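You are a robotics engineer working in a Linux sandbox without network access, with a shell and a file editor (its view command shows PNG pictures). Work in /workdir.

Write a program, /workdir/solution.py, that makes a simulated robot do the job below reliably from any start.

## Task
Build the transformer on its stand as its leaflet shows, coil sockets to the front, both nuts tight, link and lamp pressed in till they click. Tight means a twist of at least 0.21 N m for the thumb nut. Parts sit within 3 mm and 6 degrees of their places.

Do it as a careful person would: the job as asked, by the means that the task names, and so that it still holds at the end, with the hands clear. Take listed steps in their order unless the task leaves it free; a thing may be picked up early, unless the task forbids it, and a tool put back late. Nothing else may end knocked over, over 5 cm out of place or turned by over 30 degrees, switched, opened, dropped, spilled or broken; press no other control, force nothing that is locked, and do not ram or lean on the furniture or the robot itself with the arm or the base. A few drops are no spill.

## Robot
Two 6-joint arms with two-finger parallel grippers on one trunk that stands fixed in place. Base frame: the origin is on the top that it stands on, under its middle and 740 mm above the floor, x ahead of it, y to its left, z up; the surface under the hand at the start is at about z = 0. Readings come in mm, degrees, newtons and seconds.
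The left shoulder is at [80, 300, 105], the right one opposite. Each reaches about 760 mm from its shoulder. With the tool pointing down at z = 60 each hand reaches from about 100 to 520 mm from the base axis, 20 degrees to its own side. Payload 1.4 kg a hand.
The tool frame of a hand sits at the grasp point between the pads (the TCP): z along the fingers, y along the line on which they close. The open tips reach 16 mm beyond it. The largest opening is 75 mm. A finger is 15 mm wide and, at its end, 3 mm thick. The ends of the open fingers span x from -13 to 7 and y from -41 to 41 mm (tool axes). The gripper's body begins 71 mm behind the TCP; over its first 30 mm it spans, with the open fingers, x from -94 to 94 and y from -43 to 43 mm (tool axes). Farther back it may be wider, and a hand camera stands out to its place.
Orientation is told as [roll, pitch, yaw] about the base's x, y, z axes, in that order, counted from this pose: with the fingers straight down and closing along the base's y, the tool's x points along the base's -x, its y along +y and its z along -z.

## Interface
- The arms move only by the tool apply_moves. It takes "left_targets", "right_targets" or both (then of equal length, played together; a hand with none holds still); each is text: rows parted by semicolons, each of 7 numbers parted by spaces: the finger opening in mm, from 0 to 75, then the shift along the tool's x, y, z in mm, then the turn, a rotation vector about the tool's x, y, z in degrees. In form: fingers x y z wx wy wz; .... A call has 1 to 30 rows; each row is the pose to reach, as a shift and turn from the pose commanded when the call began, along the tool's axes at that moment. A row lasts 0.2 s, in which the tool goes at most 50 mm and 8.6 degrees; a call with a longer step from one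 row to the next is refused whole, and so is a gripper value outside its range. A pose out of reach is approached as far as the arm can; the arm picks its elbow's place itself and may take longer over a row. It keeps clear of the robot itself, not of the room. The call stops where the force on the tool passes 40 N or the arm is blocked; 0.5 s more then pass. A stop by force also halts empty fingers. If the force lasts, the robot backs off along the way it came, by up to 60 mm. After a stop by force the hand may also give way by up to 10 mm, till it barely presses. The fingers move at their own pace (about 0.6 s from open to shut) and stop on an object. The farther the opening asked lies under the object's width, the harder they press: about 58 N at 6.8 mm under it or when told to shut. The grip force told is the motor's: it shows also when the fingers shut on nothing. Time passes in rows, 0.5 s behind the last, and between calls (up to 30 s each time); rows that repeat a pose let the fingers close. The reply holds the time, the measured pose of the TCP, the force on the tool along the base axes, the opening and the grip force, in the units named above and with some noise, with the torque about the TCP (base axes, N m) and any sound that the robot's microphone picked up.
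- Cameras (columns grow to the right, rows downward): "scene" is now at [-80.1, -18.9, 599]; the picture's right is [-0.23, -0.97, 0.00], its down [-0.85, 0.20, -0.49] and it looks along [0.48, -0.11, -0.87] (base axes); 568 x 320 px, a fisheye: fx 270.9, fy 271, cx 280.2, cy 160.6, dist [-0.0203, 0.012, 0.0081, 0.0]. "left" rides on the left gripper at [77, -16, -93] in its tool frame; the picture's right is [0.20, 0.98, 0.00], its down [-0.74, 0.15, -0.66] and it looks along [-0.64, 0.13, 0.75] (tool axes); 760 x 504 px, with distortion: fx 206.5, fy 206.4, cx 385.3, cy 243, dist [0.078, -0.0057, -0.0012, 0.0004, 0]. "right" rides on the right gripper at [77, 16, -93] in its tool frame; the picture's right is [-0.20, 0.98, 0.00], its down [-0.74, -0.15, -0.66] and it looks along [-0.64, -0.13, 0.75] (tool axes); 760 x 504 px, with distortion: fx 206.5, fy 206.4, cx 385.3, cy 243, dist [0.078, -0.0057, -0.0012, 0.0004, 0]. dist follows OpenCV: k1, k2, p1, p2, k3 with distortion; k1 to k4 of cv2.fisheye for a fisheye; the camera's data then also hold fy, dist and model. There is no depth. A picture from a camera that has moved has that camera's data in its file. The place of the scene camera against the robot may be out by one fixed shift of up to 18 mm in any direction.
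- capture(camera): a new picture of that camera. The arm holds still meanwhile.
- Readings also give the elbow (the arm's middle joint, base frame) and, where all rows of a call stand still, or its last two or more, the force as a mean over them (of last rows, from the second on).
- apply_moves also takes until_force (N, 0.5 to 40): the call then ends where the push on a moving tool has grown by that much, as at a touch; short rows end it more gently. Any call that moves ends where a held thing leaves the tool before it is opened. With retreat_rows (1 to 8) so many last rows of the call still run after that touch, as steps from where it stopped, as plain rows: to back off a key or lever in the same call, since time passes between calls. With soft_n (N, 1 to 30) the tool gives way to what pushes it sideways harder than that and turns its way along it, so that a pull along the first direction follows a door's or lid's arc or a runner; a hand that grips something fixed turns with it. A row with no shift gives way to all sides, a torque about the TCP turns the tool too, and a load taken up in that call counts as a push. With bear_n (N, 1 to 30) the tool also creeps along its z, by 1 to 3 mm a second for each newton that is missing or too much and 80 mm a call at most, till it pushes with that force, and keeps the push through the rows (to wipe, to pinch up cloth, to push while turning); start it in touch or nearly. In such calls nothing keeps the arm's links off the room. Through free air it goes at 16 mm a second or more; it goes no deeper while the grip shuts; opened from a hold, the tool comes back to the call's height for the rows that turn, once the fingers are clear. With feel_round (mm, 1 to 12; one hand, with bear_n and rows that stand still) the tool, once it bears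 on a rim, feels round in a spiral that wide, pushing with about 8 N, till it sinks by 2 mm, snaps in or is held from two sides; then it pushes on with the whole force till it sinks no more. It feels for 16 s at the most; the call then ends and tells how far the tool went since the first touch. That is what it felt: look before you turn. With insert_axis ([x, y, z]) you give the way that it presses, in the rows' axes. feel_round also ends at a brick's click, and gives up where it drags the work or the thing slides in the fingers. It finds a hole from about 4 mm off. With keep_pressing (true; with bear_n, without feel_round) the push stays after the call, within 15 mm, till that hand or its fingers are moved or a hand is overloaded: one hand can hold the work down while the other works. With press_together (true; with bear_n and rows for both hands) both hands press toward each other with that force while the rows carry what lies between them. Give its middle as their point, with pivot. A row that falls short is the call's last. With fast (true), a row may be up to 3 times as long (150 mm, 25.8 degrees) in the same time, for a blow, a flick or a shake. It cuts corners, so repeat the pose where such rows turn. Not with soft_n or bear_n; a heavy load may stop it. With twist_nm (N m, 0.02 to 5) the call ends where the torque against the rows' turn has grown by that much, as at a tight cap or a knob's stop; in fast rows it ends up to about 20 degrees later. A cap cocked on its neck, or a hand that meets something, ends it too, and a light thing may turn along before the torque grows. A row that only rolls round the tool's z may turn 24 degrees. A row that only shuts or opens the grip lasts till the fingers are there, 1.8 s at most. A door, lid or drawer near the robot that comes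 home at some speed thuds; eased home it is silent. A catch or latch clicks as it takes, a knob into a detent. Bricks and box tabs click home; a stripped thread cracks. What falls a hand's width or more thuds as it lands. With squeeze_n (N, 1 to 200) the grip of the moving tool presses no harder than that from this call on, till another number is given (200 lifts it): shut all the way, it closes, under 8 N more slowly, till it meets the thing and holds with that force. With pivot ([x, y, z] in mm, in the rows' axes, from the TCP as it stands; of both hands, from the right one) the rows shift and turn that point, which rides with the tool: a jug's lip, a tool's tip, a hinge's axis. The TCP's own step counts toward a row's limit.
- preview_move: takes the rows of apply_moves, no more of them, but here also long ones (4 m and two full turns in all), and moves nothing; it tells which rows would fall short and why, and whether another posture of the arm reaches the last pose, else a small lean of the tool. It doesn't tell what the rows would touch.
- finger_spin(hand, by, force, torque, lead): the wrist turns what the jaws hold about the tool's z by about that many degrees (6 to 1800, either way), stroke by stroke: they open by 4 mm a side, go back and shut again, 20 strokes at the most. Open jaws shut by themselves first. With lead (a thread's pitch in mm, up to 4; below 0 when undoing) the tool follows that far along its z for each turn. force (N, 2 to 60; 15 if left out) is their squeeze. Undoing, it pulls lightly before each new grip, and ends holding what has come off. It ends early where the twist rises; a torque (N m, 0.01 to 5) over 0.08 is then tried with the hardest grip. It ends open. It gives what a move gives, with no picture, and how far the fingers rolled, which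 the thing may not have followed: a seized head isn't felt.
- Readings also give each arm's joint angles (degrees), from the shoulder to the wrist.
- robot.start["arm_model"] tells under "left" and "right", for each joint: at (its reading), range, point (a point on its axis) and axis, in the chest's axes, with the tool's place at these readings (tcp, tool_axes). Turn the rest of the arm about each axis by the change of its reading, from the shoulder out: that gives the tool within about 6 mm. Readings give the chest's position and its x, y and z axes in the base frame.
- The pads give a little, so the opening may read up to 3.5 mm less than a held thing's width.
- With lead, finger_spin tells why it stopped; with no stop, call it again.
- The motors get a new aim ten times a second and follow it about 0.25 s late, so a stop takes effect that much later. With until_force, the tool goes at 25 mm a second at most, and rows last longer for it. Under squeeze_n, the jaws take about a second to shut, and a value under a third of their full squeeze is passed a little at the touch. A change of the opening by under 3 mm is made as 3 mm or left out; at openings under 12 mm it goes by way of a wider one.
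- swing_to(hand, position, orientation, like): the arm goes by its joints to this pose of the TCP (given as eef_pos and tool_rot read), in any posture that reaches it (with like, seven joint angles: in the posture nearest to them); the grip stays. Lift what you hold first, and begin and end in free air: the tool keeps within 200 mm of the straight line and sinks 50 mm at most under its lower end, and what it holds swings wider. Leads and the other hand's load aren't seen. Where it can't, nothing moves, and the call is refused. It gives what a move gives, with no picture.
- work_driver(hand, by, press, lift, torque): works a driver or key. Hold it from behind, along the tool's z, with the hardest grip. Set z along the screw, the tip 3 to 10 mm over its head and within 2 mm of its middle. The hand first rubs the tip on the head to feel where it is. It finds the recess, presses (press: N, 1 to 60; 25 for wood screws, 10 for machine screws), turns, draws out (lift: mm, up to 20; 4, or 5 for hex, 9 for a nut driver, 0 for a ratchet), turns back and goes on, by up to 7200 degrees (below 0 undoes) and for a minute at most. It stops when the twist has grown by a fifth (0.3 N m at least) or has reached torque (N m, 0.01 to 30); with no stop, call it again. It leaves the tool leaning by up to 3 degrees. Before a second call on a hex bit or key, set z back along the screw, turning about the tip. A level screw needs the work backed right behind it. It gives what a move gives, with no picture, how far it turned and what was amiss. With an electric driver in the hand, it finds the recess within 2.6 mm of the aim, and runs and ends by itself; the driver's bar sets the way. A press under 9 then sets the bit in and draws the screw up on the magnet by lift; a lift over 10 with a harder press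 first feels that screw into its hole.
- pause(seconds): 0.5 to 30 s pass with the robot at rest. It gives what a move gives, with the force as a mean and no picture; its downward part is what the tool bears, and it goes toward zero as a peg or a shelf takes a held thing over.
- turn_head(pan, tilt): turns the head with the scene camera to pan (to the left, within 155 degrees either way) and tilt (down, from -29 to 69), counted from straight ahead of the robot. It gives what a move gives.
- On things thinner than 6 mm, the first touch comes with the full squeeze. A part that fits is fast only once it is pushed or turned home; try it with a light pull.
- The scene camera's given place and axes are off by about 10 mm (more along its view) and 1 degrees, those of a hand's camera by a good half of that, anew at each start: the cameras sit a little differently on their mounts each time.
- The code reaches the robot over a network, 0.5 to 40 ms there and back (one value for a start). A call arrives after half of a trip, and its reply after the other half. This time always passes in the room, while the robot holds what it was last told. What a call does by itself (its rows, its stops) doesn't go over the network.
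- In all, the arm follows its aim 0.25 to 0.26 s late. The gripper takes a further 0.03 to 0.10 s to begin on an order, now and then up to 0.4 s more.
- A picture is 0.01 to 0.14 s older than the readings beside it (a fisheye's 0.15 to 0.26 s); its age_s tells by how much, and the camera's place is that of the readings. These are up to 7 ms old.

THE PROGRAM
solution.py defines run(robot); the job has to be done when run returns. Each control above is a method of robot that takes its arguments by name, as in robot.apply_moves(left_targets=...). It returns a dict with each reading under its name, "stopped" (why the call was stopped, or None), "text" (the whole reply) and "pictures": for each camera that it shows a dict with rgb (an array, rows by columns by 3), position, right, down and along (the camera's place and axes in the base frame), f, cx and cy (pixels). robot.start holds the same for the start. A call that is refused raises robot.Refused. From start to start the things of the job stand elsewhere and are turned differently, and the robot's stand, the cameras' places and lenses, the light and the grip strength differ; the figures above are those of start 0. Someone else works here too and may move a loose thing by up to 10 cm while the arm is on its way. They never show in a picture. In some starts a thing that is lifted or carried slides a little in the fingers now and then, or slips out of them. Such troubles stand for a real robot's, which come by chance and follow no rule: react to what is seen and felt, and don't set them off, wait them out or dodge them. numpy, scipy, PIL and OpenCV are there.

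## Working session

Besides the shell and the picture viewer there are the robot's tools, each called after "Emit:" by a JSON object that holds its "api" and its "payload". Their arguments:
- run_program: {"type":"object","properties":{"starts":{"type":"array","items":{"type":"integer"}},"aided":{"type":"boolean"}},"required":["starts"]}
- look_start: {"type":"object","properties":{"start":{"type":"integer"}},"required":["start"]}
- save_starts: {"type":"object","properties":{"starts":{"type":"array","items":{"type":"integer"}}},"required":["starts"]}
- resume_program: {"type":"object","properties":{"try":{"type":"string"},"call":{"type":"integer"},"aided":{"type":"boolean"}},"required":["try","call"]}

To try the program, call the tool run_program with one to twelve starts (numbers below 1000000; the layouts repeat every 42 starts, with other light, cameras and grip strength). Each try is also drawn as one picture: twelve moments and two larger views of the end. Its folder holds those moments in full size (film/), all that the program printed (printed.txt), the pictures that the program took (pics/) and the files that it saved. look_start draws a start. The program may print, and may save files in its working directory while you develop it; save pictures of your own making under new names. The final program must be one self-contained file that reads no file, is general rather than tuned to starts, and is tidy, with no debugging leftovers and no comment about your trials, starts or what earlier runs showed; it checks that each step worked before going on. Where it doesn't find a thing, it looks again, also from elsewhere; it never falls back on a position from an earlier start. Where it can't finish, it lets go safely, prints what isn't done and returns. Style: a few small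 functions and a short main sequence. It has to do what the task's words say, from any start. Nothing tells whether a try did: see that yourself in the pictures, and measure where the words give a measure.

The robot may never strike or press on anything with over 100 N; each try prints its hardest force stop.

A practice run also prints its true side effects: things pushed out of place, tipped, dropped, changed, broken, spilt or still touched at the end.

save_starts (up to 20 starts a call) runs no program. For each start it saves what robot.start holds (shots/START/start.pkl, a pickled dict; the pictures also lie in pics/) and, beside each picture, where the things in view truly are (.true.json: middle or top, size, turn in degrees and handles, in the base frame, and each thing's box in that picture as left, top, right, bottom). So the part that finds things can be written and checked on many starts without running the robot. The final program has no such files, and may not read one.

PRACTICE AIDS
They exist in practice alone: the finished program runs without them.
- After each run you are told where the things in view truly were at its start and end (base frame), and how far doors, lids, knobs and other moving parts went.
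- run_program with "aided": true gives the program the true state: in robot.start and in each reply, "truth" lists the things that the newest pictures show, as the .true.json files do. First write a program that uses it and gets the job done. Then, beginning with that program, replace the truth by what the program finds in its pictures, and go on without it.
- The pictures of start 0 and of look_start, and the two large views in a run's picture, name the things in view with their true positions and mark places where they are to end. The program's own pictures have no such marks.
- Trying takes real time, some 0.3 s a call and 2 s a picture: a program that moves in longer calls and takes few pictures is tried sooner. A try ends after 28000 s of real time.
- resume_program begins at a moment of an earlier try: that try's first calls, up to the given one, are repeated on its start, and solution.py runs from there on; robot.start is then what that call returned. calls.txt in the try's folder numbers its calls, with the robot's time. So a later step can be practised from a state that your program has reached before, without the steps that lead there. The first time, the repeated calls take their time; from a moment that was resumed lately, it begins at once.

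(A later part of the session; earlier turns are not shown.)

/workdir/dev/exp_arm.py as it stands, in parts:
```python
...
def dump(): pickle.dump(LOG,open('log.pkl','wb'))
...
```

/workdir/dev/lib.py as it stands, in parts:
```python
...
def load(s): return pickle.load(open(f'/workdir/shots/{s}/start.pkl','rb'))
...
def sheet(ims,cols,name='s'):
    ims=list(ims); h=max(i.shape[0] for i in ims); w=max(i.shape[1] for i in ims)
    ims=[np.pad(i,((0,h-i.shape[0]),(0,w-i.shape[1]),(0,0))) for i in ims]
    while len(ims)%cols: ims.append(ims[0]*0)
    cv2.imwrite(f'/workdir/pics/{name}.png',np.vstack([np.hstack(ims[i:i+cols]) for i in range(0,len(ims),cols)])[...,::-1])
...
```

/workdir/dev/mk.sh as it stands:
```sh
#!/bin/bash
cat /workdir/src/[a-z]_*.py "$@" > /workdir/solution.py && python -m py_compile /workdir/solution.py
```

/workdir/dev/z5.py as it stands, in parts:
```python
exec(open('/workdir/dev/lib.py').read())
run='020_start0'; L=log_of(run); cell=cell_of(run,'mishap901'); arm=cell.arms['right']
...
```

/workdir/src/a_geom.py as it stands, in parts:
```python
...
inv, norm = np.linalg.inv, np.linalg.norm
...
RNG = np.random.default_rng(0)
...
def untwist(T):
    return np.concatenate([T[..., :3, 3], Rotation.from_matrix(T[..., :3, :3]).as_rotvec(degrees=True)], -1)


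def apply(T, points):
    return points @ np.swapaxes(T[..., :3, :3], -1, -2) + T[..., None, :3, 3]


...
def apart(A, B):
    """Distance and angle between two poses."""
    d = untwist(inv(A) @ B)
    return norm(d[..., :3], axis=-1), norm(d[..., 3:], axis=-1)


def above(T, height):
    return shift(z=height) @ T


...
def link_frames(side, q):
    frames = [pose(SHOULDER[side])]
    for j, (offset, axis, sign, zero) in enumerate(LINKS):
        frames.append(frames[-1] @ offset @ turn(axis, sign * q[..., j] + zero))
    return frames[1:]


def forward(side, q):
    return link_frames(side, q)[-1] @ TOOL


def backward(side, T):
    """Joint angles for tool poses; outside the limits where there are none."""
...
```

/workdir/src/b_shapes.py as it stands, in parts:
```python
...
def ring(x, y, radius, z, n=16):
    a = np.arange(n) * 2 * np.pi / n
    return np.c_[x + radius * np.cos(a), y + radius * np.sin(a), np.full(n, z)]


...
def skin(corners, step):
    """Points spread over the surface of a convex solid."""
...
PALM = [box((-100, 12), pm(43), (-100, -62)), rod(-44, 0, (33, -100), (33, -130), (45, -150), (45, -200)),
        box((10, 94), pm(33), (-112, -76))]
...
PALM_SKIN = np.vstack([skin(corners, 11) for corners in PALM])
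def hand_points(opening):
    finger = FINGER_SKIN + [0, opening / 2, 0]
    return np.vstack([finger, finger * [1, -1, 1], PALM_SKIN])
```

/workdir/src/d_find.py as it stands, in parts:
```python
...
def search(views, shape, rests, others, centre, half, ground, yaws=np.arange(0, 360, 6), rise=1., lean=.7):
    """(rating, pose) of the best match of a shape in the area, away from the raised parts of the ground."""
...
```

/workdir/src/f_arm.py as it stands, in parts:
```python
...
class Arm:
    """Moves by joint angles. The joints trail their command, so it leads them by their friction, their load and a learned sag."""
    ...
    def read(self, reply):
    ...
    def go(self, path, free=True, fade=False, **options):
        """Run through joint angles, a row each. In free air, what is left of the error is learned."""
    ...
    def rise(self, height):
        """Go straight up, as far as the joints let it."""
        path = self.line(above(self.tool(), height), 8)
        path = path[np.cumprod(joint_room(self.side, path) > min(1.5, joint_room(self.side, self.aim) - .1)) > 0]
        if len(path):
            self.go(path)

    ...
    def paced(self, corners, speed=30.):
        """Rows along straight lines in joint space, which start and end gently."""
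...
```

View /workdir/pics/s.png

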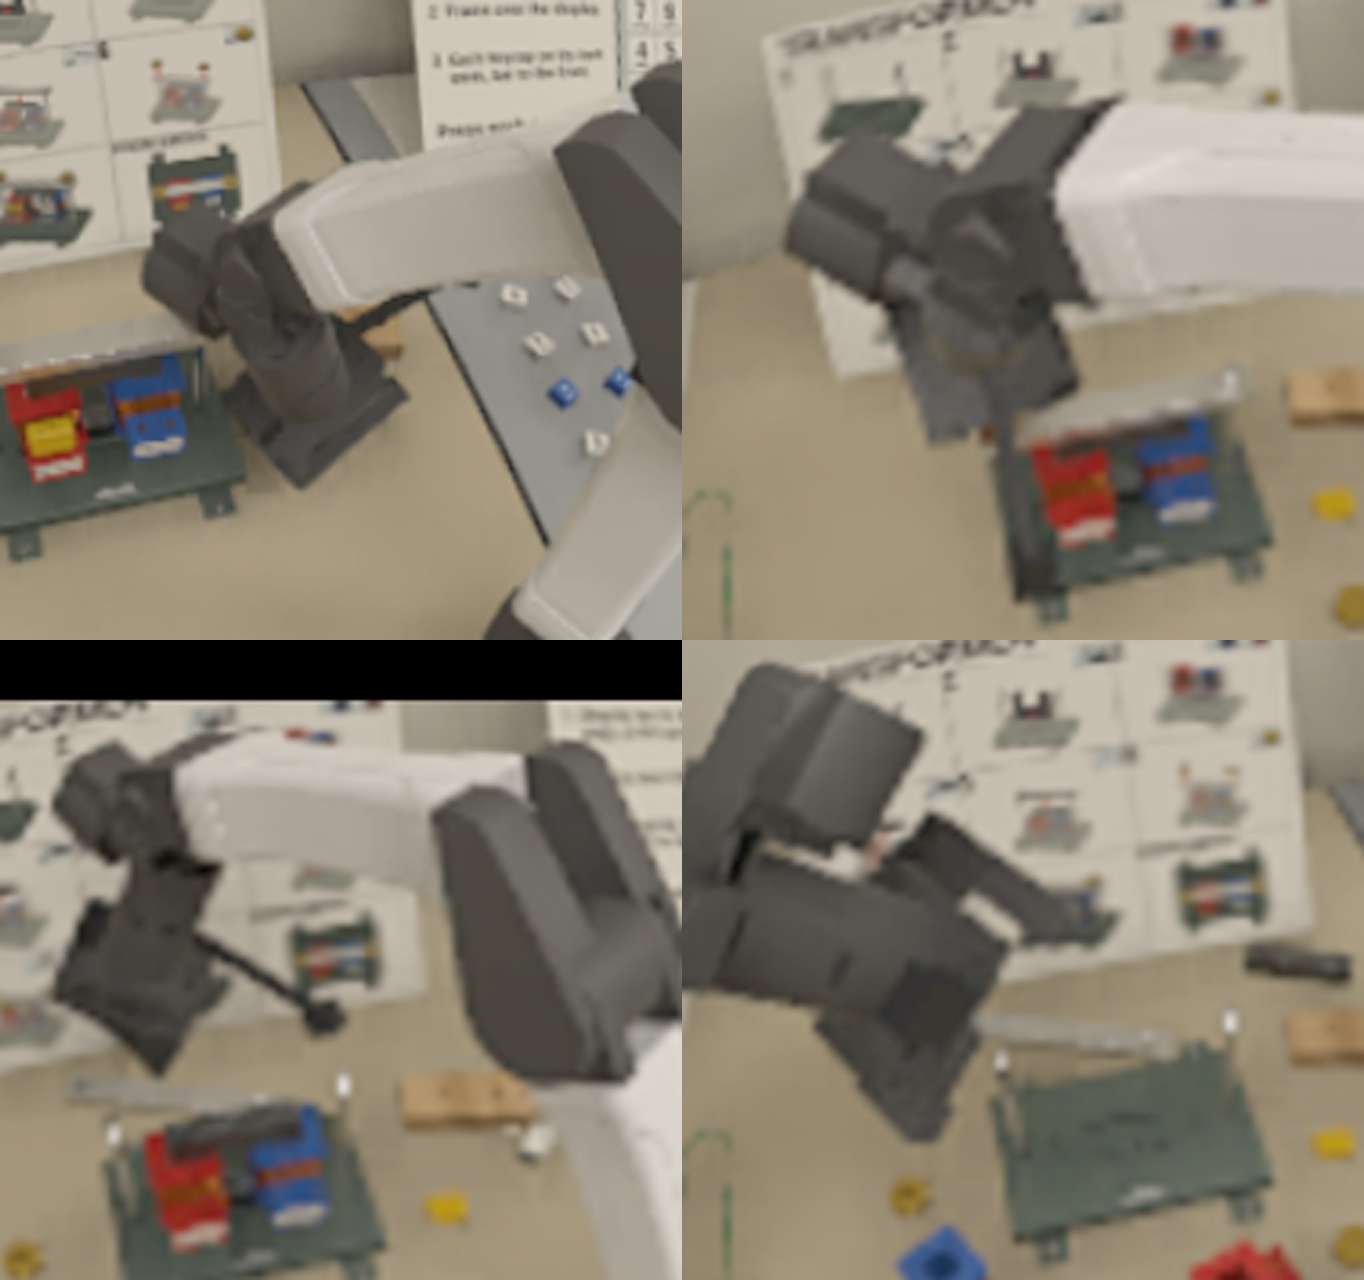

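```bash
cd /workdir; export OMP_NUM_THREADS=1 OPENBLAS_NUM_THREADS=1; cat > dev/x7.py <<'E'
def run(robot):
    arms = {s: Arm(robot, s) for s in ("right", "left")}
    def goto(a, q): a.go(np.vstack([a.paced([np.array(q, float)]), q]), fade=True)
    for s, a in arms.items():
        a.rise(60)
    goto(arms["left"], [60, -10, 85, 78, 0, 0])
    out = []
    def probe(a, n, lo, hi, keep):
        k = 0
        while k < n:
            q = RNG.uniform(lo, hi); T = forward(a.side, q)
            if T[2, 2] > -.1 or not keep(T): continue
            path = np.linspace(backward(a.side, a.command), q, 25)[1:]
            text = ";".join(" ".join(f"{v:.3f}" for v in (40, *row)) for row in untwist(inv(a.command) @ forward(a.side, path)))
            try: r = robot.preview_move(**{a.side + "_targets": text})["text"]
            except robot.Refused as e: r = "refused " + str(e)
            out.append((a.side, path, r)); k += 1
    a = arms["right"]; goto(a, [20, -10, 95, 70, 0, 0])
    probe(a, 500, [-50, -75, 115, -20, -60, -116], [60, 15, 172, 86, 60, 116], lambda T: -30 < T[2, 3] < 150 and norm(T[:2, 3] - [60, -300]) < 270)
    probe(a, 200, [50, -40, 50, 0, -60, -116], [105, 50, 160, 86, 60, 116], lambda T: -10 < T[2, 3] < 150 and T[0, 3] < 230)
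    # swing_to as a resync
    for up in (0, 20):
        r = a.reply; t0 = r["clock"]
        rep = robot.swing_to(hand="right", position=list(np.array(r["right_eef_pos"]) + [0, 0, up]), orientation=list(r["right_tool_rot"]))
        print(rep["text"][:150].replace("\n", " | "), rep["clock"] - t0, np.array(rep["right_eef_pos"]) - r["right_eef_pos"], np.array(rep["right_tool_rot"]) - r["right_tool_rot"])
        a.command = above(a.measured, up); a.read(rep); a.aim = a.q; a.sag *= 0
        for q in ([0, 10, 100, 60, 10, 40], [20, -10, 95, 70, 0, 0]): goto(a, q); print(a.sag)
    goto(a, [-60, -10, 85, 78, 0, 0]); a = arms["left"]; goto(a, [-55, 0, 80, 80, 0, 0])
    probe(a, 300, [-95, 30, 25, 20, -70, -116], [-68, 80, 90, 86, 70, 116], lambda T: -10 < T[2, 3] < 170 and T[1, 3] < -130)
    pickle.dump(out, open("probe.pkl", "wb"))
E
dev/mk.sh dev/x7.py; for s in 4 18 40; do grep -B1 "can't take" runs/020_start$s/notes.txt | grep stroke | cut -c1-60; done
```

```text
stroke 46.714285714285715 0.7 [ 0.38 -1.03 -1.13 -0.6  -0.99
stroke 30.85714285714286 0.5 [ 1.2   4.7  -1.35  1.11 -0.61 
stroke 30.85714285714286 0.47 [ 1.81  6.32  0.6   2.   -0.69
stroke 15.428571428571443 0.48 [ 0.92  1.21 -1.11 -0.17 -0.4
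stroke 47.14285714285714 0.45 [ 0.64  2.25  0.5   0.5  -0.42
```

Emit:
{"api": "run_program", "payload": {"starts": [36], "aided": true}}

```text
start 36: the program ran to its end; ended at 49 s after 1012 calls; force stops 0; side effects: none; picture: runs/021_start36/film.png
truly, at the start (base frame, mm): iron core middle [414.0, -4.0, 35.0], turned -175.0 degrees; red coil middle [187.0, -333.0, 23.0], turned -77.0 degrees; blue coil middle [257.0, -53.0, 23.0], turned 84.0 degrees; iron yoke middle [474.0, -418.0, 10.0], turned -140.0 degrees; clamp bar middle [473.0, -188.0, 6.0], turned -100.0 degrees; thumb nut middle [357.0, -123.0, 8.0], turned 96.0 degrees; thumb nut middle [279.0, -455.0, 8.0], turned 153.0 degrees; yellow bridging link middle [348.0, -440.0, 24.0], turned -77.0 degrees; white lamp block middle [95.0, -445.0, 8.0], turned -151.0 degrees; five keycap middle [235.0, -641.0, 7.0], turned -114.0 degrees; three keycap middle [234.0, -694.0, 7.0], turned -67.0 degrees; minus keycap middle [288.0, -638.0, 7.0], turned -70.0 degrees; equals keycap middle [288.0, -696.0, 7.0], turned -62.0 degrees; seven keycap middle [337.0, -638.0, 7.0], turned -69.0 degrees; red patch lead middle [368.0, 145.0, 3.0]; six keycap middle [338.0, -696.0, 7.0], turned -94.0 degrees
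truly, at the end (base frame, mm): iron core middle [414.0, -4.0, 35.0], turned -175.0 degrees; red coil middle [187.0, -333.0, 23.0], turned -77.0 degrees; blue coil middle [257.0, -53.0, 23.0], turned 84.0 degrees; iron yoke middle [474.0, -418.0, 10.0], turned -140.0 degrees; clamp bar middle [473.0, -188.0, 6.0], turned -100.0 degrees; thumb nut middle [357.0, -123.0, 8.0], turned 96.0 degrees; thumb nut middle [279.0, -455.0, 8.0], turned 153.0 degrees; yellow bridging link middle [348.0, -440.0, 24.0], turned -77.0 degrees; white lamp block middle [95.0, -445.0, 8.0], turned -151.0 degrees; green banana plug middle [261.0, 47.0, 6.0], turned -90.0 degrees; green banana plug middle [261.0, 87.0, 6.0], turned -90.0 degrees; red banana plug middle [261.0, 125.0, 6.0], turned -90.0 degrees; red banana plug middle [261.0, 165.0, 6.0], turned -90.0 degrees; green patch lead middle [368.0, 67.0, 3.0]; five keycap middle [235.0, -641.0, 7.0], turned -114.0 degrees; minus keycap middle [288.0, -638.0, 7.0], turned -70.0 degrees
clock: 21.9 | left_eef_pos: [190.2, 530.4, 251.8] | left_tool_rot: [0.6, -26.9, 60.1] | left_contact_force: [1.2, 1.4, 1.9] | left_ft_torque: [-0.04, 0.03, 0. 11.299999999999999 [-0.2 -0.1 -0.3] [0.1 0.1 0. ]
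[-0.07 -0.05  0.09 -0.06 -0.07 -0.09]
[-0.06  0.26 -0.32  0.14 -0.16 -0.16]
clock: 29.3 | left_eef_pos: [190.1, 530.4, 251.7] | left_tool_rot: [0.6, -26.8, 60.1] | left_contact_force: [1.6, 0.9, 1.2] | left_ft_torque: [-0.02, 0.03, 0. 0.6999999999999993 [-0.9 -0.9 19.8] [ 0.  -0.3 -0.1]
[-0.08 -0.15  0.2  -0.17 -0.07 -0.03]
[ 0.13 -0.08 -0.02 -0.01  0.19  0.09]
```

```bash
cd /workdir; export OMP_NUM_THREADS=1 OPENBLAS_NUM_THREADS=1; cat > dev/z6.py <<'E'
exec(open('/workdir/dev/lib.py').read())
import re, collections
P=pickle.load(open('/workdir/runs/021_start36/probe.pkl','rb'))
c=collections.Counter(re.sub(r'[0-9.]+','N',r)[:130] for _,_,r in P)
for k,v in c.most_common(12): print(v,k)
print([r for _,_,r in P if 'body' in r][:2])
E
python dev/z6.py
```

```text
451 every row is in reach
43 right hand would fall short: row N (row N: the arm would meet the robot's body; short by N mm and N degrees; no clear posture reac
39 right hand would fall short: row N, N, N, N, N, N, N, N (row N: the arm would meet the robot's body; short by N mm and N degrees; 
37 right hand would fall short: row N, N, N, N, N (row N: the arm would meet the robot's body; short by N mm and N degrees; no clear 
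36 right hand would fall short: row N, N, N, N, N, N, N, N, N (row N: the arm would meet the robot's body; short by N mm and N degree
33 right hand would fall short: row N, N, N, N, N, N, N (row N: the arm would meet the robot's body; short by N mm and N degrees; no 
31 right hand would fall short: row N, N, N (row N: the arm would meet the robot's body; short by N mm and N degrees; no clear postur
29 right hand would fall short: row N, N, N, N (row N: the arm would meet the robot's body; short by N mm and N degrees; no clear pos
25 right hand would fall short: row N, N, N, N, N, N, N, N, N, N (row N: the arm would meet the robot's body; short by N mm and N deg
24 right hand would fall short: row N, N, N, N, N, N (row N: the arm would meet the robot's body; short by N mm and N degrees; no cle
22 left hand would fall short: row N, N, N, N (row N: the arm would meet the other arm; short by N mm and N degrees; no clear posture
21 right hand would fall short: row N, N (row N: the arm would meet the robot's body; short by N mm and N degrees; no clear posture r
["right hand would fall short: row 22, 23, 24 (row 22: the arm would meet the robot's body; short by 9.0 mm and 7.0 degrees; no clear posture reaches the last pose from here)", "right hand would fall short: row 15, 16, 17, 18, 19, 20, 21, 22, 23, 24 (row 15: the arm would meet the robot's body; short by 5.0 mm and 1.0 degrees; no clear posture reaches the last pose from here)"]
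```

```bash
cd /workdir; export OMP_NUM_THREADS=1 OPENBLAS_NUM_THREADS=1; cat > dev/z6.py <<'E'
exec(open('/workdir/dev/lib.py').read())
import re, collections
P=pickle.load(open('/workdir/runs/021_start36/probe.pkl','rb'))
WRIST=np.vstack([ring(0,0,34,z,12) for z in np.arange(30,96,16)])[:,[2,1,0]]
def seg(p,a,b):
    t=np.clip((p-a)@(b-a)/((b-a)@(b-a)),0,1); return norm(p-a-t[:,None]*(b-a),axis=1)
parts={'finger':hand_points(40)[:-len(PALM_SKIN)],'palm':skin(PALM[0],8),'neck':skin(PALM[1],8),'cam':skin(PALM[2],8)}
def feats(side,q):
    F=link_frames(side,q); T=forward(side,q)
    pts={k:apply(T,v) for k,v in parts.items()}; pts['wrist']=apply(F[4],WRIST)
    pts['fore']=np.linspace(F[2][:3,3],F[3][:3,3],12)
    bodies={'rbase':(np.array([60,-300,0.]),np.array([60,-300,105.])),'mast':(np.array([15,0,0.]),np.array([15,0,600.]))}
    if side=='right': bodies['upper']=(F[1][:3,3],F[2][:3,3])
    else:
        G=link_frames('right',np.array([-60,-10,85,78,0,0.])); bodies['upper']=(G[1][:3,3],G[2][:3,3])
    d={(k,b):seg(p,*s).min() for k,p in pts.items() for b,s in bodies.items() if not(k=='fore' and b=='upper' and side=='right')}
    d.update({(k,'floor'):p[:,2].min()+50 for k,p in pts.items()})
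    return d
hit=[];free=[]
for g,(side,path,r) in enumerate(P):
    grp=0 if g<500 else 1 if g<700 else 2
    m=re.search(r'\(row (\d+): ([^;]*); short by ([\d.]+) mm and ([\d.]+)',r)
    if not m: free.append((grp,side,path[-1],feats(side,path[-1]))); continue
    k=int(m.group(1))-1
    if 'meet' not in m.group(2) or k==0: print(m.group(0)); continue
    far,tn=apart(forward(side,path[k-1]),forward(side,path[k])); sh=max(float(m.group(3))/far,0) if far>tn else float(m.group(4))/tn
    q=path[k]-(path[k]-path[k-1])*min(sh,1.3)
    hit.append((grp,side,q,feats(side,q),m.group(2)))
pickle.dump((hit,free),open('/workdir/dev/probe2.pkl','wb'))
for grp in range(3):
    H=[h for h in hit if h[0]==grp]; Fr=[h for h in free if h[0]==grp]; print('group',grp,len(H),len(Fr))
    for key in H[0][3]:
        f=np.sort([h[3][key] for h in Fr]); hh=np.sort([h[3][key] for h in H])
        if hh[0]<120: print('  ',key,'free lowest',f[:5].round(),'hit pct',np.percentile(hh,[0,5,25,50,75,100]).round())
E
python dev/z6.py
```

```text
(row 24: joint 6 at its end (1 is at the shoulder); short by 3.0 mm and 80.0
(row 23: joint 6 at its end (1 is at the shoulder); short by 4.0 mm and 109.0
(row 21: joint 6 at its end (1 is at the shoulder); short by 7.0 mm and 108.0
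(row 24: joint 6 at its end (1 is at the shoulder); short by 6.0 mm and 120.0
(row 22: joint 6 at its end (1 is at the shoulder); short by 6.0 mm and 131.0
group 0 252 246
   ('finger', 'rbase') free lowest [60. 62. 63. 68. 71.] hit pct [ 38.  63.  78.  92. 115. 213.]
   ('finger', 'mast') free lowest [28. 71. 71. 85. 87.] hit pct [ 39. 136. 220. 276. 325. 428.]
   ('finger', 'upper') free lowest [50. 51. 52. 53. 56.] hit pct [ 39.  54.  65.  78. 100. 198.]
   ('palm', 'rbase') free lowest [54. 55. 56. 58. 65.] hit pct [ 53.  64.  79.  92. 118. 181.]
   ('palm', 'mast') free lowest [ 78. 103. 108. 113. 124.] hit pct [ 95. 155. 221. 272. 319. 414.]
   ('palm', 'upper') free lowest [40. 41. 46. 47. 49.] hit pct [ 34.  50.  64.  76. 100. 164.]
   ('neck', 'rbase') free lowest [55. 55. 56. 60. 62.] hit pct [ 48.  84. 114. 130. 152. 178.]
   ('neck', 'upper') free lowest [40. 41. 41. 43. 43.] hit pct [ 32.  67.  97. 112. 133. 154.]
   ('cam', 'rbase') free lowest [32. 36. 38. 40. 40.] hit pct [ 12.  32.  58.  71.  95. 171.]
   ('cam', 'mast') free lowest [ 33.  69.  78.  98. 101.] hit pct [ 78. 138. 219. 267. 311. 400.]
   ('cam', 'upper') free lowest [16. 16. 19. 25. 27.] hit pct [  1.  11.  32.  50.  78. 152.]
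   ('wrist', 'rbase') free lowest [127. 127. 129. 134. 136.] hit pct [119. 151. 181. 199. 221. 243.]
   ('wrist', 'upper') free lowest [108. 109. 116. 116. 117.] hit pct [ 99. 134. 164. 181. 203. 224.]
   ('fore', 'rbase') free lowest [102. 107. 108. 110. 111.] hit pct [104. 164. 205. 218. 228. 250.]
   ('finger', 'floor') free lowest [-16.  -0.   4.   4.   4.] hit pct [ 17.  41.  70.  94. 121. 196.]
   ('palm', 'floor') free lowest [-15.  17.  19.  22.  23.] hit pct [ 23.  67. 105. 138. 180. 236.]
   ('neck', 'floor') free lowest [33. 64. 66. 69. 71.] hit pct [ 69. 119. 153. 186. 225. 288.]
   ('cam', 'floor') free lowest [-19.  -8.  -1.   6.  21.] hit pct [ 29.  98. 140. 168. 187. 250.]
   ('wrist', 'floor') free lowest [58. 73. 76. 77. 83.] hit pct [ 62. 122. 171. 214. 267. 356.]
group 1 111 86
   ('finger', 'rbase') free lowest [65. 67. 70. 71. 79.] hit pct [ 41.  77. 110. 214. 288. 517.]
   ('finger', 'mast') free lowest [11. 12. 19. 24. 42.] hit pct [  0.   4.  32. 109. 163. 261.]
   ('finger', 'upper') free lowest [63. 64. 74. 77. 78.] hit pct [ 53.  64. 102. 179. 247. 408.]
   ('palm', 'rbase') free lowest [65. 67. 70. 83. 87.] hit pct [ 59.  84. 118. 196. 284. 490.]
   ('palm', 'mast') free lowest [ 5.  6. 10. 17. 36.] hit pct [  1.   3.  40.  94. 150. 240.]
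   ('palm', 'upper') free lowest [65. 66. 66. 67. 76.] hit pct [ 46.  67.  99. 175. 232. 372.]
   ('neck', 'rbase') free lowest [ 79.  96.  96. 109. 118.] hit pct [ 95. 116. 156. 211. 297. 454.]
   ('neck', 'mast') free lowest [ 2.  9. 11. 13. 15.] hit pct [  1.   8.  43.  98. 144. 220.]
   ('neck', 'upper') free lowest [62. 76. 76. 91. 98.] hit pct [ 78.  97. 136. 179. 218. 274.]
   ('cam', 'rbase') free lowest [45. 51. 53. 62. 76.] hit pct [ 45.  57.  93. 173. 267. 491.]
   ('cam', 'mast') free lowest [ 2.  2.  3.  8. 11.] hit pct [  1.   3.  74. 131. 192. 286.]
   ('cam', 'upper') free lowest [28. 46. 48. 59. 61.] hit pct [ 15.  30.  69. 135. 224. 377.]
   ('wrist', 'mast') free lowest [ 1. 13. 27. 29. 29.] hit pct [  2.   8.  62. 105. 177. 248.]
   ('fore', 'mast') free lowest [29. 33. 37. 41. 49.] hit pct [ 22.  41.  74. 133. 175. 264.]
   ('finger', 'floor') free lowest [16. 20. 20. 27. 28.] hit pct [ -3.  21.  69. 102. 121. 192.]
   ('palm', 'floor') free lowest [25. 25. 49. 52. 61.] hit pct [  0.  33. 102. 139. 167. 232.]
   ('neck', 'floor') free lowest [ 71.  71.  98. 100. 110.] hit pct [ 53.  83. 151. 187. 212. 282.]
   ('cam', 'floor') free lowest [-6.  4. 24. 35. 48.] hit pct [ 53.  80. 123. 158. 184. 271.]
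   ('wrist', 'floor') free lowest [28. 72. 75. 80. 84.] hit pct [ 19.  74. 152. 229. 262. 348.]
group 2 181 119
   ('finger', 'rbase') free lowest [50. 62. 66. 67. 67.] hit pct [ 35.  48.  63.  77.  99. 164.]
   ('finger', 'mast') free lowest [ 84. 100. 103. 109. 112.] hit pct [ 95. 124. 163. 192. 224. 355.]
   ('finger', 'upper') free lowest [42. 48. 52. 52. 60.] hit pct [ 31.  37.  49.  61.  83. 172.]
   ('palm', 'rbase') free lowest [64. 65. 67. 68. 71.] hit pct [ 48.  58.  90. 107. 130. 189.]
   ('palm', 'mast') free lowest [ 92.  97. 102. 105. 105.] hit pct [ 88. 119. 155. 178. 210. 320.]
   ('palm', 'upper') free lowest [39. 45. 49. 57. 57.] hit pct [ 33.  40.  50.  68.  86. 139.]
   ('neck', 'rbase') free lowest [ 79.  80.  86. 102. 103.] hit pct [ 69.  87. 121. 144. 170. 224.]
   ('neck', 'mast') free lowest [69. 82. 85. 87. 88.] hit pct [ 84. 116. 144. 174. 192. 257.]
   ('neck', 'upper') free lowest [61. 81. 84. 85. 85.] hit pct [ 28.  58.  82.  92. 105. 185.]
   ('cam', 'rbase') free lowest [61. 71. 77. 83. 84.] hit pct [ 22.  76. 127. 149. 166. 238.]
   ('cam', 'mast') free lowest [31. 41. 43. 44. 50.] hit pct [ 48.  70. 110. 145. 193. 333.]
   ('cam', 'upper') free lowest [42. 48. 59. 64. 70.] hit pct [ 22.  67. 111. 135. 152. 204.]
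   ('wrist', 'rbase') free lowest [72. 73. 78. 82. 95.] hit pct [ 50.  83. 140. 175. 205. 270.]
   ('wrist', 'upper') free lowest [35. 52. 53. 55. 55.] hit pct [ 32.  33.  47.  78. 107. 203.]
   ('fore', 'mast') free lowest [20. 21. 22. 30. 30.] hit pct [ 44.  61.  78.  96. 112. 160.]
   ('fore', 'upper') free lowest [127. 129. 142. 143. 147.] hit pct [110. 121. 146. 170. 188. 248.]
   ('finger', 'floor') free lowest [-32.  13.  14.  16.  18.] hit pct [ 41.  67. 101. 132. 167. 222.]
   ('palm', 'floor') free lowest [-35.  14.  20.  31.  48.] hit pct [ 41. 102. 143. 177. 212. 279.]
   ('neck', 'floor') free lowest [14. 66. 66. 81. 83.] hit pct [ 90. 148. 191. 225. 259. 329.]
   ('cam', 'floor') free lowest [18. 19. 23. 26. 26.] hit pct [ 55.  97. 139. 166. 194. 266.]
```

```bash
cd /workdir; export OMP_NUM_THREADS=1 OPENBLAS_NUM_THREADS=1; cat > dev/z7.py <<'E'
exec(open('/workdir/dev/lib.py').read())
hit,free=pickle.load(open('/workdir/dev/probe2.pkl','rb'))
def seg(p,a,b):
    t=np.clip((p-a)@(b-a)/((b-a)@(b-a)),0,1); return norm(p-a-t[:,None]*(b-a),axis=1)
for grp in (0,2):
  H=[h for h in hit if h[0]==grp]
  def g(d): return min(min(d[k,'rbase'] for k in('finger','palm','neck','cam','wrist'))-62,min(d[k,'upper'] for k in('finger','palm','neck','cam','wrist'))-50)
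  gh=np.array([g(h[3]) for h in H]); gf=np.array([g(h[3]) for h in free if h[0]==grp])
  print(grp,'hit',np.percentile(gh,[0,5,25,50,75,90,95,100]).round(),'free',np.percentile(gf,[0,5,25,50]).round())
  for h,x in sorted(zip(H,gh),key=lambda a:-a[1])[:22]:
    d=h[3]; print(round(x),h[2].round(),forward(h[1],h[2])[:3,3].round(),h[4][-8:],{f'{k[0]}-{k[1]}':round(v) for k,v in sorted(d.items(),key=lambda kv:kv[1])[:4]})
E
python dev/z7.py
```

```text
0 hit [-50. -42. -19.  -3.  12.  20.  29.  57.] free [-34.  -8.  16.  34.]
57 [ 56. -12. 162. -14. -52.  16.] [ 72. -35.  33.] t's body {'finger-mast': 39, 'cam-floor': 43, 'finger-floor': 56, 'palm-floor': 72}
49 [ 44.   3. 141.  57.  -5.  62.] [ 114. -172.   -7.] t's body {'finger-floor': 21, 'palm-floor': 67, 'palm-upper': 103, 'finger-upper': 104}
45 [ 50.  -4. 134.  71. -18. -87.] [ 138. -190.   28.] t's body {'finger-floor': 53, 'finger-upper': 95, 'palm-upper': 97, 'cam-floor': 107}
43 [ 26.   5. 132.  74.  -7.  65.] [ 139. -193.   38.] t's body {'finger-floor': 63, 'palm-floor': 92, 'finger-upper': 96, 'palm-upper': 101}
43 [ 42.   2. 140.  60. -34.  37.] [  73. -135.   44.] t's body {'finger-floor': 68, 'palm-floor': 73, 'cam-upper': 93, 'palm-upper': 98}
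43 [ 46. -20. 150.  52. -22.  82.] [  84. -125.   31.] t's body {'finger-floor': 64, 'cam-mast': 78, 'palm-upper': 93, 'neck-upper': 98}
39 [ 29.   0. 143.  56. -27.  39.] [ 110. -158.   23.] t's body {'finger-floor': 54, 'palm-floor': 66, 'palm-upper': 89, 'cam-upper': 89}
37 [ 42. -28. 148.  55. -12.  70.] [ 117. -149.   38.] t's body {'finger-floor': 68, 'palm-upper': 87, 'finger-upper': 92, 'cam-upper': 99}
33 [ 36. -28. 151.  54. -26.  68.] [ 100. -136.   49.] t's body {'finger-floor': 77, 'palm-upper': 83, 'neck-upper': 89, 'finger-upper': 91}
32 [ 40. -13. 136.  68. -25.  33.] [  93. -153.   75.] t's body {'cam-upper': 82, 'palm-upper': 87, 'finger-upper': 88, 'finger-floor': 103}
31 [ 12.   2. 135.  76. -22.  44.] [ 134. -192.   65.] t's body {'finger-upper': 81, 'palm-upper': 82, 'finger-floor': 91, 'cam-upper': 95}
31 [-35. -22. 151.  60.  47. -54.] [  56. -475.   87.] t's body {'palm-upper': 81, 'neck-upper': 84, 'finger-upper': 91, 'cam-upper': 92}
29 [ 45. -25. 149.  61. -38.  72.] [  44. -123.   79.] t's body {'palm-upper': 79, 'finger-upper': 86, 'neck-upper': 88, 'cam-mast': 93}
29 [ 48.  -1. 145.  63.  26. -75.] [ 214. -297.   31.] t's body {'finger-floor': 58, 'palm-floor': 67, 'palm-upper': 86, 'finger-upper': 87}
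27 [ 37. -32. 156.  47. -37.  74.] [  86. -114.   59.] t's body {'neck-upper': 77, 'finger-floor': 86, 'palm-upper': 86, 'palm-floor': 91}
26 [ 42. -26. 144.  59. -18.  44.] [ 102. -155.   54.] t's body {'palm-upper': 76, 'finger-upper': 79, 'finger-floor': 82, 'cam-upper': 83}
26 [ 47. -21. 150.  56.  16. -66.] [ 200. -272.   24.] t's body {'finger-floor': 56, 'palm-upper': 76, 'finger-upper': 81, 'neck-upper': 90}
26 [ 43.  -0. 131.  74. -26.  27.] [  85. -152.   75.] t's body {'cam-upper': 76, 'palm-upper': 95, 'finger-upper': 96, 'finger-floor': 105}
25 [-27. -20. 143.  66.   8. -66.] [ 135. -409.   42.] t's body {'finger-floor': 74, 'palm-upper': 75, 'finger-upper': 75, 'cam-upper': 89}
22 [-32.   0. 141.  63.  36. -29.] [  90. -453.   51.] t's body {'finger-floor': 69, 'cam-upper': 72, 'palm-floor': 73, 'palm-upper': 88}
21 [-31.  -9. 144.  70. -28.  70.] [ 198. -250.   57.] t's body {'finger-upper': 71, 'palm-upper': 71, 'finger-rbase': 84, 'finger-floor': 86}
21 [-20. -41. 145.  65.  -4.  76.] [ 205. -293.   69.] t's body {'finger-upper': 71, 'palm-upper': 71, 'cam-upper': 89, 'palm-rbase': 90}
2 hit [-40. -19. -14.  -5.   1.   8.  15.  48.] free [-15.  -1.  11.  35.]
48 [-71.  44.  66.  66.  27. -77.] [ 105. -170.   66.] t's body {'finger-floor': 96, 'finger-rbase': 110, 'cam-upper': 114, 'palm-floor': 122}
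44 [-68.  46.  68.  64.  39. -80.] [ 103. -174.   65.] t's body {'finger-floor': 91, 'palm-floor': 96, 'finger-rbase': 106, 'cam-upper': 109}
41 [-74.  50.  59.  72.  34. -39.] [  69. -150.   57.] t's body {'cam-mast': 71, 'finger-floor': 82, 'finger-rbase': 103, 'palm-floor': 104}
28 [-76.  63.  34.  57. -29. -46.] [ 249. -249.   26.] t's body {'finger-floor': 60, 'cam-floor': 79, 'cam-rbase': 90, 'neck-upper': 98}
27 [-73.  60.  39.  80.  33. -22.] [  96. -172.   54.] t's body {'finger-floor': 78, 'finger-rbase': 89, 'finger-upper': 96, 'palm-upper': 103}
25 [-78.  36.  73.  56.  37.  76.] [  99. -181.   68.] t's body {'palm-upper': 82, 'finger-upper': 83, 'finger-rbase': 87, 'finger-floor': 99}
23 [-75.  58.  42.  82.  29. -17.] [  89. -154.   49.] t's body {'finger-floor': 74, 'finger-rbase': 85, 'palm-rbase': 90, 'finger-upper': 91}
16 [-90.  34.  89.  37. -12.  77.] [ 133. -178.   29.] t's body {'fore-mast': 44, 'finger-floor': 55, 'wrist-upper': 74, 'finger-rbase': 78}
15 [-83.  39.  77.  49.  25. -81.] [   7. -187.   56.] t's body {'wrist-upper': 65, 'finger-rbase': 78, 'fore-mast': 80, 'finger-floor': 82}
15 [-79.  39.  71.  59.  42.  32.] [  52. -151.   65.] t's body {'finger-rbase': 77, 'palm-upper': 80, 'palm-rbase': 81, 'finger-upper': 82}
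14 [-81.  37.  47.  58.   0. -34.] [ 118. -232.  187.] ther arm {'finger-upper': 64, 'palm-upper': 73, 'wrist-upper': 79, 'fore-mast': 91}
11 [-84.  34.  79.  44.  35.  76.] [  48. -201.   65.] t's body {'wrist-upper': 64, 'finger-rbase': 73, 'fore-mast': 75, 'finger-upper': 87}
10 [-79.  49.  67.  67.  48. -42.] [  -2. -144.   63.] t's body {'cam-mast': 52, 'palm-rbase': 72, 'finger-rbase': 73, 'finger-floor': 74}
10 [-84.  40.  38.  85.   6.  23.] [ 110. -147.  171.] ther arm {'wrist-upper': 60, 'fore-mast': 77, 'palm-upper': 80, 'finger-upper': 83}
9 [-72.  44.  64.  47.  47. -15.] [  89. -209.   96.] t's body {'finger-rbase': 71, 'finger-upper': 72, 'palm-upper': 90, 'cam-mast': 109}
8 [-84.  33.  54.  61. -28. -41.] [ 162. -193.  183.] ther arm {'wrist-upper': 58, 'fore-mast': 74, 'cam-mast': 95, 'palm-upper': 104}
8 [-77.  48.  45.  44.  14.  19.] [ 169. -288.  120.] ther arm {'finger-upper': 58, 'palm-upper': 58, 'finger-rbase': 83, 'neck-upper': 92}
8 [-78.  42.  53.  43.   4. -36.] [ 143. -274.  138.] ther arm {'finger-upper': 58, 'palm-upper': 65, 'finger-rbase': 70, 'cam-upper': 80}
8 [-77.  40.  50.  43.  19.   6.] [ 144. -272.  173.] ther arm {'finger-upper': 58, 'palm-upper': 62, 'finger-rbase': 84, 'neck-upper': 96}
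7 [-79.  47.  43.  32.  11.   8.] [ 158. -330.  181.] ther arm {'finger-upper': 57, 'palm-upper': 58, 'neck-upper': 75, 'cam-upper': 79}
7 [-83.  38.  50.  69.  37.  81.] [  55. -214.  167.] ther arm {'wrist-upper': 57, 'finger-upper': 61, 'palm-upper': 62, 'finger-rbase': 79}
7 [-74.  47.  58.  59.  48.  61.] [ 105. -213.   68.] t's body {'finger-upper': 65, 'finger-rbase': 69, 'palm-upper': 69, 'cam-floor': 93}
```

```bash
cd /workdir; export OMP_NUM_THREADS=1 OPENBLAS_NUM_THREADS=1; cat > dev/z8.py <<'E'
exec(open('/workdir/dev/lib.py').read())
import re
P=pickle.load(open('/workdir/runs/021_start36/probe.pkl','rb'))
H=np.vstack([hand_points(40)[:-len(PALM_SKIN)],skin(PALM[0],6),skin(PALM[1],8)]); 
vox=np.zeros((100,150,9),np.uint8)
for side,path,r in P:
    m=re.search(r'\(row (\d+)',r); k=int(m.group(1))-2 if m else 24
    if 'joint 6' in r or k<1: continue
    p=apply(forward(side,path[:k]),H).reshape(-1,3); i=np.int32((p-[-100,-600,-20])/[4,4,20]); ok=((i>=0)&(i<vox.shape)).all(1); vox[tuple(i[ok].T)]=200
ims=[]
for z in range(9):
    im=np.dstack([vox[...,z]]*3).copy()
    for x,y in ((60,-300),(15,0)): cv2.circle(im,((y+600)//4,(x+100)//4),2,(255,0,0),-1)
    im=cv2.resize(im[::-1,::-1],None,fx=3,fy=3,interpolation=cv2.INTER_NEAREST); cv2.putText(im,f'z {z*20-20}',(5,290),0,.6,(0,255,0)); ims.append(im)
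sheet(ims,3)
E
python dev/z8.py
```

```text
(no output)
```

View /workdir/pics/s.png

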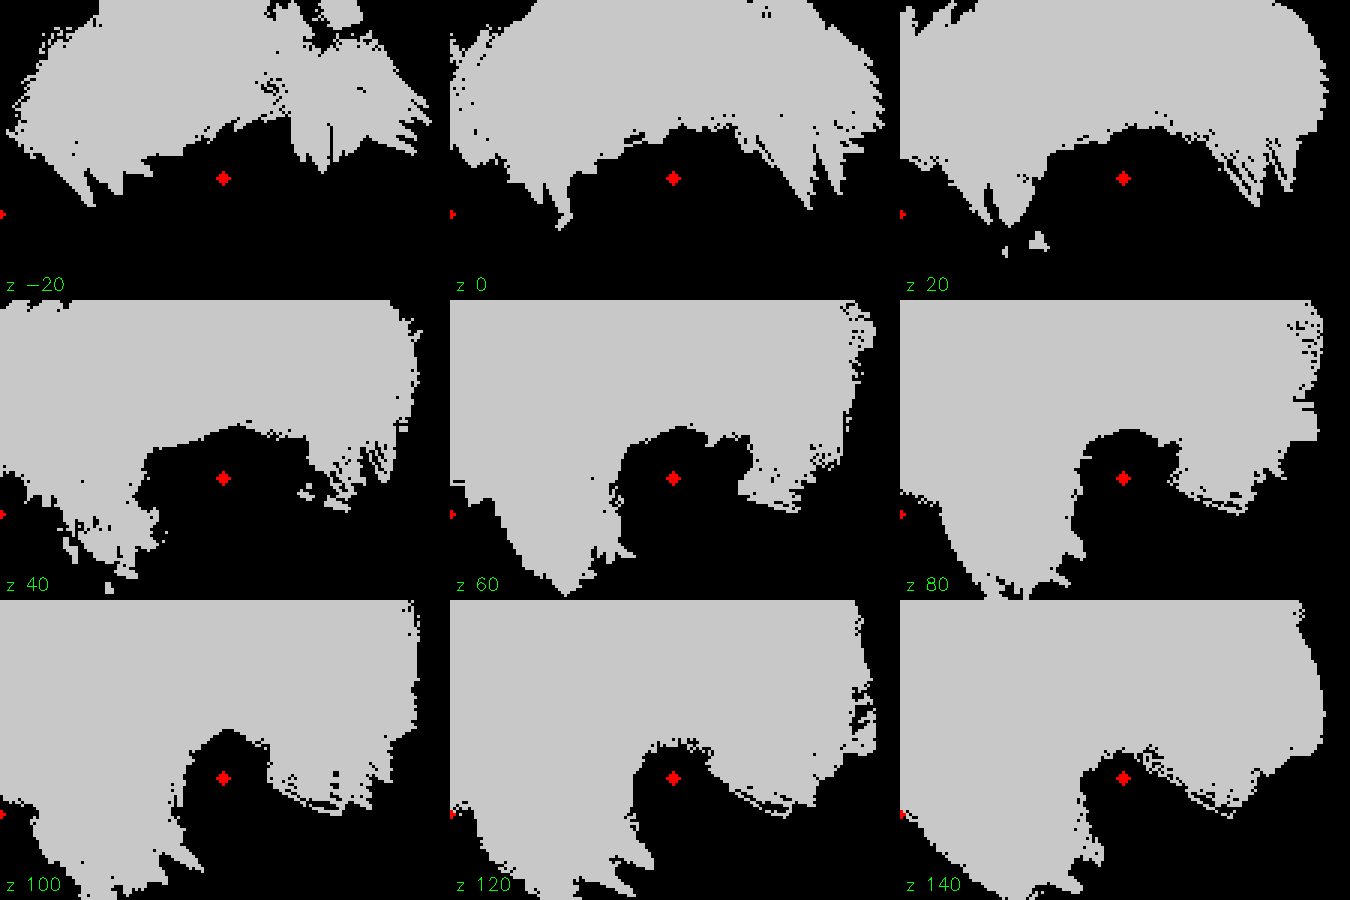

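```bash
cd /workdir; export OMP_NUM_THREADS=1 OPENBLAS_NUM_THREADS=1; cat > dev/z9.py <<'E'
exec(open('/workdir/dev/lib.py').read())
from scipy.optimize import minimize
hit,free=pickle.load(open('/workdir/dev/probe2.pkl','rb'))
WRIST=np.vstack([ring(0,0,34,z,8) for z in (35,65,95)])[:,[2,1,0]]
parts=[hand_points(40)[:-len(PALM_SKIN)][::5],skin(PALM[0],22),skin(PALM[1],25),skin(PALM[2],22)]
lab=np.concatenate([[i]*len(p) for i,p in enumerate(parts)]+[[4]*len(WRIST),[5]*10])
def seg(p,a,b):
    t=np.clip((p-a)@(b-a)/((b-a)@(b-a)),0,1); return norm(p-a-t[:,None]*(b-a),axis=1)
PT=[];UP=[]
for h in hit+free:
    side,q=h[1],h[2]; F=link_frames(side,q); p=np.vstack([apply(forward(side,q),np.vstack(parts)),apply(F[4],WRIST),np.linspace(F[2][:3,3],F[3][:3,3],10)])
    G=F if side=='right' else link_frames('right',np.array([-60,-10,85,78,0,0.]))
    u=seg(p,G[1][:3,3],G[2][:3,3]); u[lab==5]=999 if side=='right' else u[lab==5]; PT.append(p); UP.append(u)
PT=np.array(PT);UP=np.array(UP); n=len(hit); grp=np.array([h[0] for h in hit+free])
def parts_d(x):
    hx,hy,hz,r,top,ru,rm,mx,sl,mz=x[:10]; m=np.r_[0,x[10:15]][lab]
    d=PT-[60,-300,0]
    b=np.maximum(np.maximum(abs(d[...,0])-hx,abs(d[...,1])-hy),d[...,2]-hz)
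    c=np.maximum(np.hypot(d[...,0],d[...,1])-r,d[...,2]-top)
    ms=np.hypot(PT[...,0]-mx-sl*PT[...,2]/300,PT[...,1])-rm; ms=np.maximum(ms,PT[...,2]-mz)
    return np.stack([(v-m).min(1) for v in (b,c,UP-ru,ms)],1)
def cost(x):
    g=parts_d(x).min(1); return np.log1p((g[:n]/5)**2).sum()+np.log1p((g[n:].clip(None,0)/3)**2).sum()
x=np.array([58,120,50,62,130,50,40,15,0,300,0,0,0,0,20.])
best=cost(x)
for step in (16,8,4,2,8,4,2,1):
  for rep in range(3):
    for i in range(len(x)):
        for s in (step,-step):
            y=x.copy(); y[i]+=s*(5 if i==9 else 1); c=cost(y)
            if c<best: x,best=y,c
print(x,best); D=parts_d(x); g=D.min(1)
for k in range(3):
    print(k,'hit',np.percentile(g[:n][grp[:n]==k],[0,5,25,50,75,90,95,100]).round(),'free',np.percentile(g[n:][grp[n:]==k],[0,2,5,25]).round(),np.bincount(D[:n][grp[:n]==k].argmin(1)))
for i in np.argsort(-g[:n])[:14]: print(g[i].round(),D[i].round(),hit[i][1],hit[i][2].round(),forward(hit[i][1],hit[i][2])[:3,3].round())
E
python dev/z9.py
```

```text
[ 50. 103.  64.  62. 148.  32.   2.  48.  58. 370.   3. -15. -10.   4.  10.] 682.6781936883443
0 hit [-30. -20.  -3.   3.   9.  15.  18.  28.] free [-25. -13.  -3.  15.] [ 62 153  36   1]
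1 hit [-33. -10.  -2.   1.   7.  19.  25.  57.] free [-33. -17.  -7.   3.] [30 10  2 69]
2 hit [-30. -18.  -9.  -3.   3.   9.  11.  19.] free [-12.  -9.  -6.   9.] [26 84 28 43]
57.0 [234. 153. 216.  57.] right [ 94.  38.  67.  54.   0. -77.] [ 67. 214.  78.]
42.0 [210. 152. 235.  42.] right [ 72.  37.  81.  32. -45.  45.] [ 80. 202.  94.]
36.0 [196. 153. 251.  36.] right [ 73.  31.  94.   4. -47. -66.] [129. 252.  89.]
28.0 [ 43.  28.  38. 255.] right [ 15. -18. 141.  43.  26.   4.] [ 259. -322.   43.]
26.0 [26. 71. 83. 62.] right [ 69.   4. 138.  66. -41.  59.] [ -20. -125.   70.]
26.0 [225. 156. 234.  26.] right [  88.   36.   75.   34.   40. -109.] [217. 232. 150.]
26.0 [26. 63. 72. 74.] right [ 64.   8. 141.  61. -45.  44.] [ -10. -128.   58.]
23.0 [236. 152. 212.  23.] right [88. 39. 64. 57. 26. 28.] [133. 175.  77.]
23.0 [ 30.  23.  36. 225.] right [-29.  -9. 143.  79. -41.  54.] [ 194. -218.  105.]
23.0 [ 37.  23.  34. 195.] right [ -9. -45. 151.  58.  -6.  78.] [ 210. -262.   54.]
23.0 [250. 166. 212.  23.] right [ 86.  34.  64.  58.  -8. -58.] [105. 194. 114.]
22.0 [ 26.  22.  33. 280.] right [-33. -14. 140.  45.  17.  -2.] [ 185. -442.   28.]
22.0 [ 26.  22.  37. 176.] right [ 12. -14. 142.  70.  10.  95.] [ 165. -262.   22.]
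21.0 [34. 61. 70. 21.] right [ 77.  11. 127.  84. -42.  79.] [ -44. -113.  104.]
```

```bash
cd /workdir; export OMP_NUM_THREADS=1 OPENBLAS_NUM_THREADS=1; cat > dev/z10.py <<'E'
exec(open('/workdir/dev/lib.py').read())
hit,free=pickle.load(open('/workdir/dev/probe2.pkl','rb'))
hit=[h for h in hit if h[0]==0]; free=[h for h in free if h[0]==0]; n=len(hit)
Q=np.array([h[2] for h in hit+free]); T=forward('right',Q); F=link_frames('right',Q)
def dist(x):
    hx,hy,hz,r,top,ru,ox,r2,mr=x[:9]; S=x[9:].reshape(-1,4); p=apply(T,S[:,:3]); d=p-[60,-300,0]
    e=np.stack([abs(d[...,0])-hx,abs(d[...,1])-hy,d[...,2]-hz],-1); b=norm(e.clip(0),axis=-1)+e.max(-1).clip(None,0)
    e=np.stack([np.hypot(d[...,0],d[...,1])-r,d[...,2]-top],-1); c=norm(e.clip(0),axis=-1)+e.max(-1).clip(None,0)
    u=apply(inv(F[1]),p); ua=np.sqrt((u[...,0]-ox)**2+u[...,1]**2+(u[...,2]-u[...,2].clip(0,264))**2)-ru
    sh=np.sqrt(u[...,0]**2+u[...,2]**2+(abs(u[...,1])-mr).clip(0)**2)-r2
    return np.stack([b,c,ua,sh],-1)-S[:,3,None]
x0=np.array([33,97,25,44,70,30,0,40,20, 77,16,-93,35, -85,25,-80,30,-85,-25,-80,30, 0,25,-80,30,0,-25,-80,30, 0,25,5,15,0,-25,5,15,-44,0,-140,45.])
def res(x):
    g=dist(x).min((1,2)); return np.r_[g[:n]/3,g[n:].clip(None,0)/2,(x-x0)/25]
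best=None
for k in range(6):
    s=least_squares(res,(x0 if best is None else best.x)+(k>0)*RNG.normal(0,8,len(x0)),loss='soft_l1',max_nfev=60)
    if best is None or s.cost<best.cost: best=s
x=best.x; print(best.cost,x[:9].round()); print(x[9:].reshape(-1,4).round()); D=dist(x); g=D.min((1,2))
print('hit',np.percentile(g[:n],[0,5,25,50,75,90,95,100]).round(),'free',np.percentile(g[n:],[0,2,5,25]).round())
print(np.bincount(D[:n].reshape(n,-1).argmin(1),minlength=D[0].size).reshape(-1,4))
E
python dev/z10.py
```

```text
131.387701478759 [33. 95. 58. 25. 70. 25. 12. 46. -7.]
[[  78.   17. -114.   27.]
 [ -78.   42.  -64.   31.]
 [ -84.  -43.  -67.   28.]
 [  -7.   41.  -63.   31.]
 [ -14.  -42.  -61.   32.]
 [  -4.   39.   -2.   20.]
 [ -16.  -31.   -2.   29.]
 [ -45.   -0. -139.   34.]]
hit [-28.  -5.  -2.   0.   2.   5.   6.  13.] free [-20.  -1.   0.  15.]
[[ 8  0 68 38]
 [ 3  0  0  7]
 [ 5  0  0  7]
 [ 3  0  0 29]
 [ 7  0  0 36]
 [10  0  0  6]
 [20  0  0  2]
 [ 0  0  0  3]]
```

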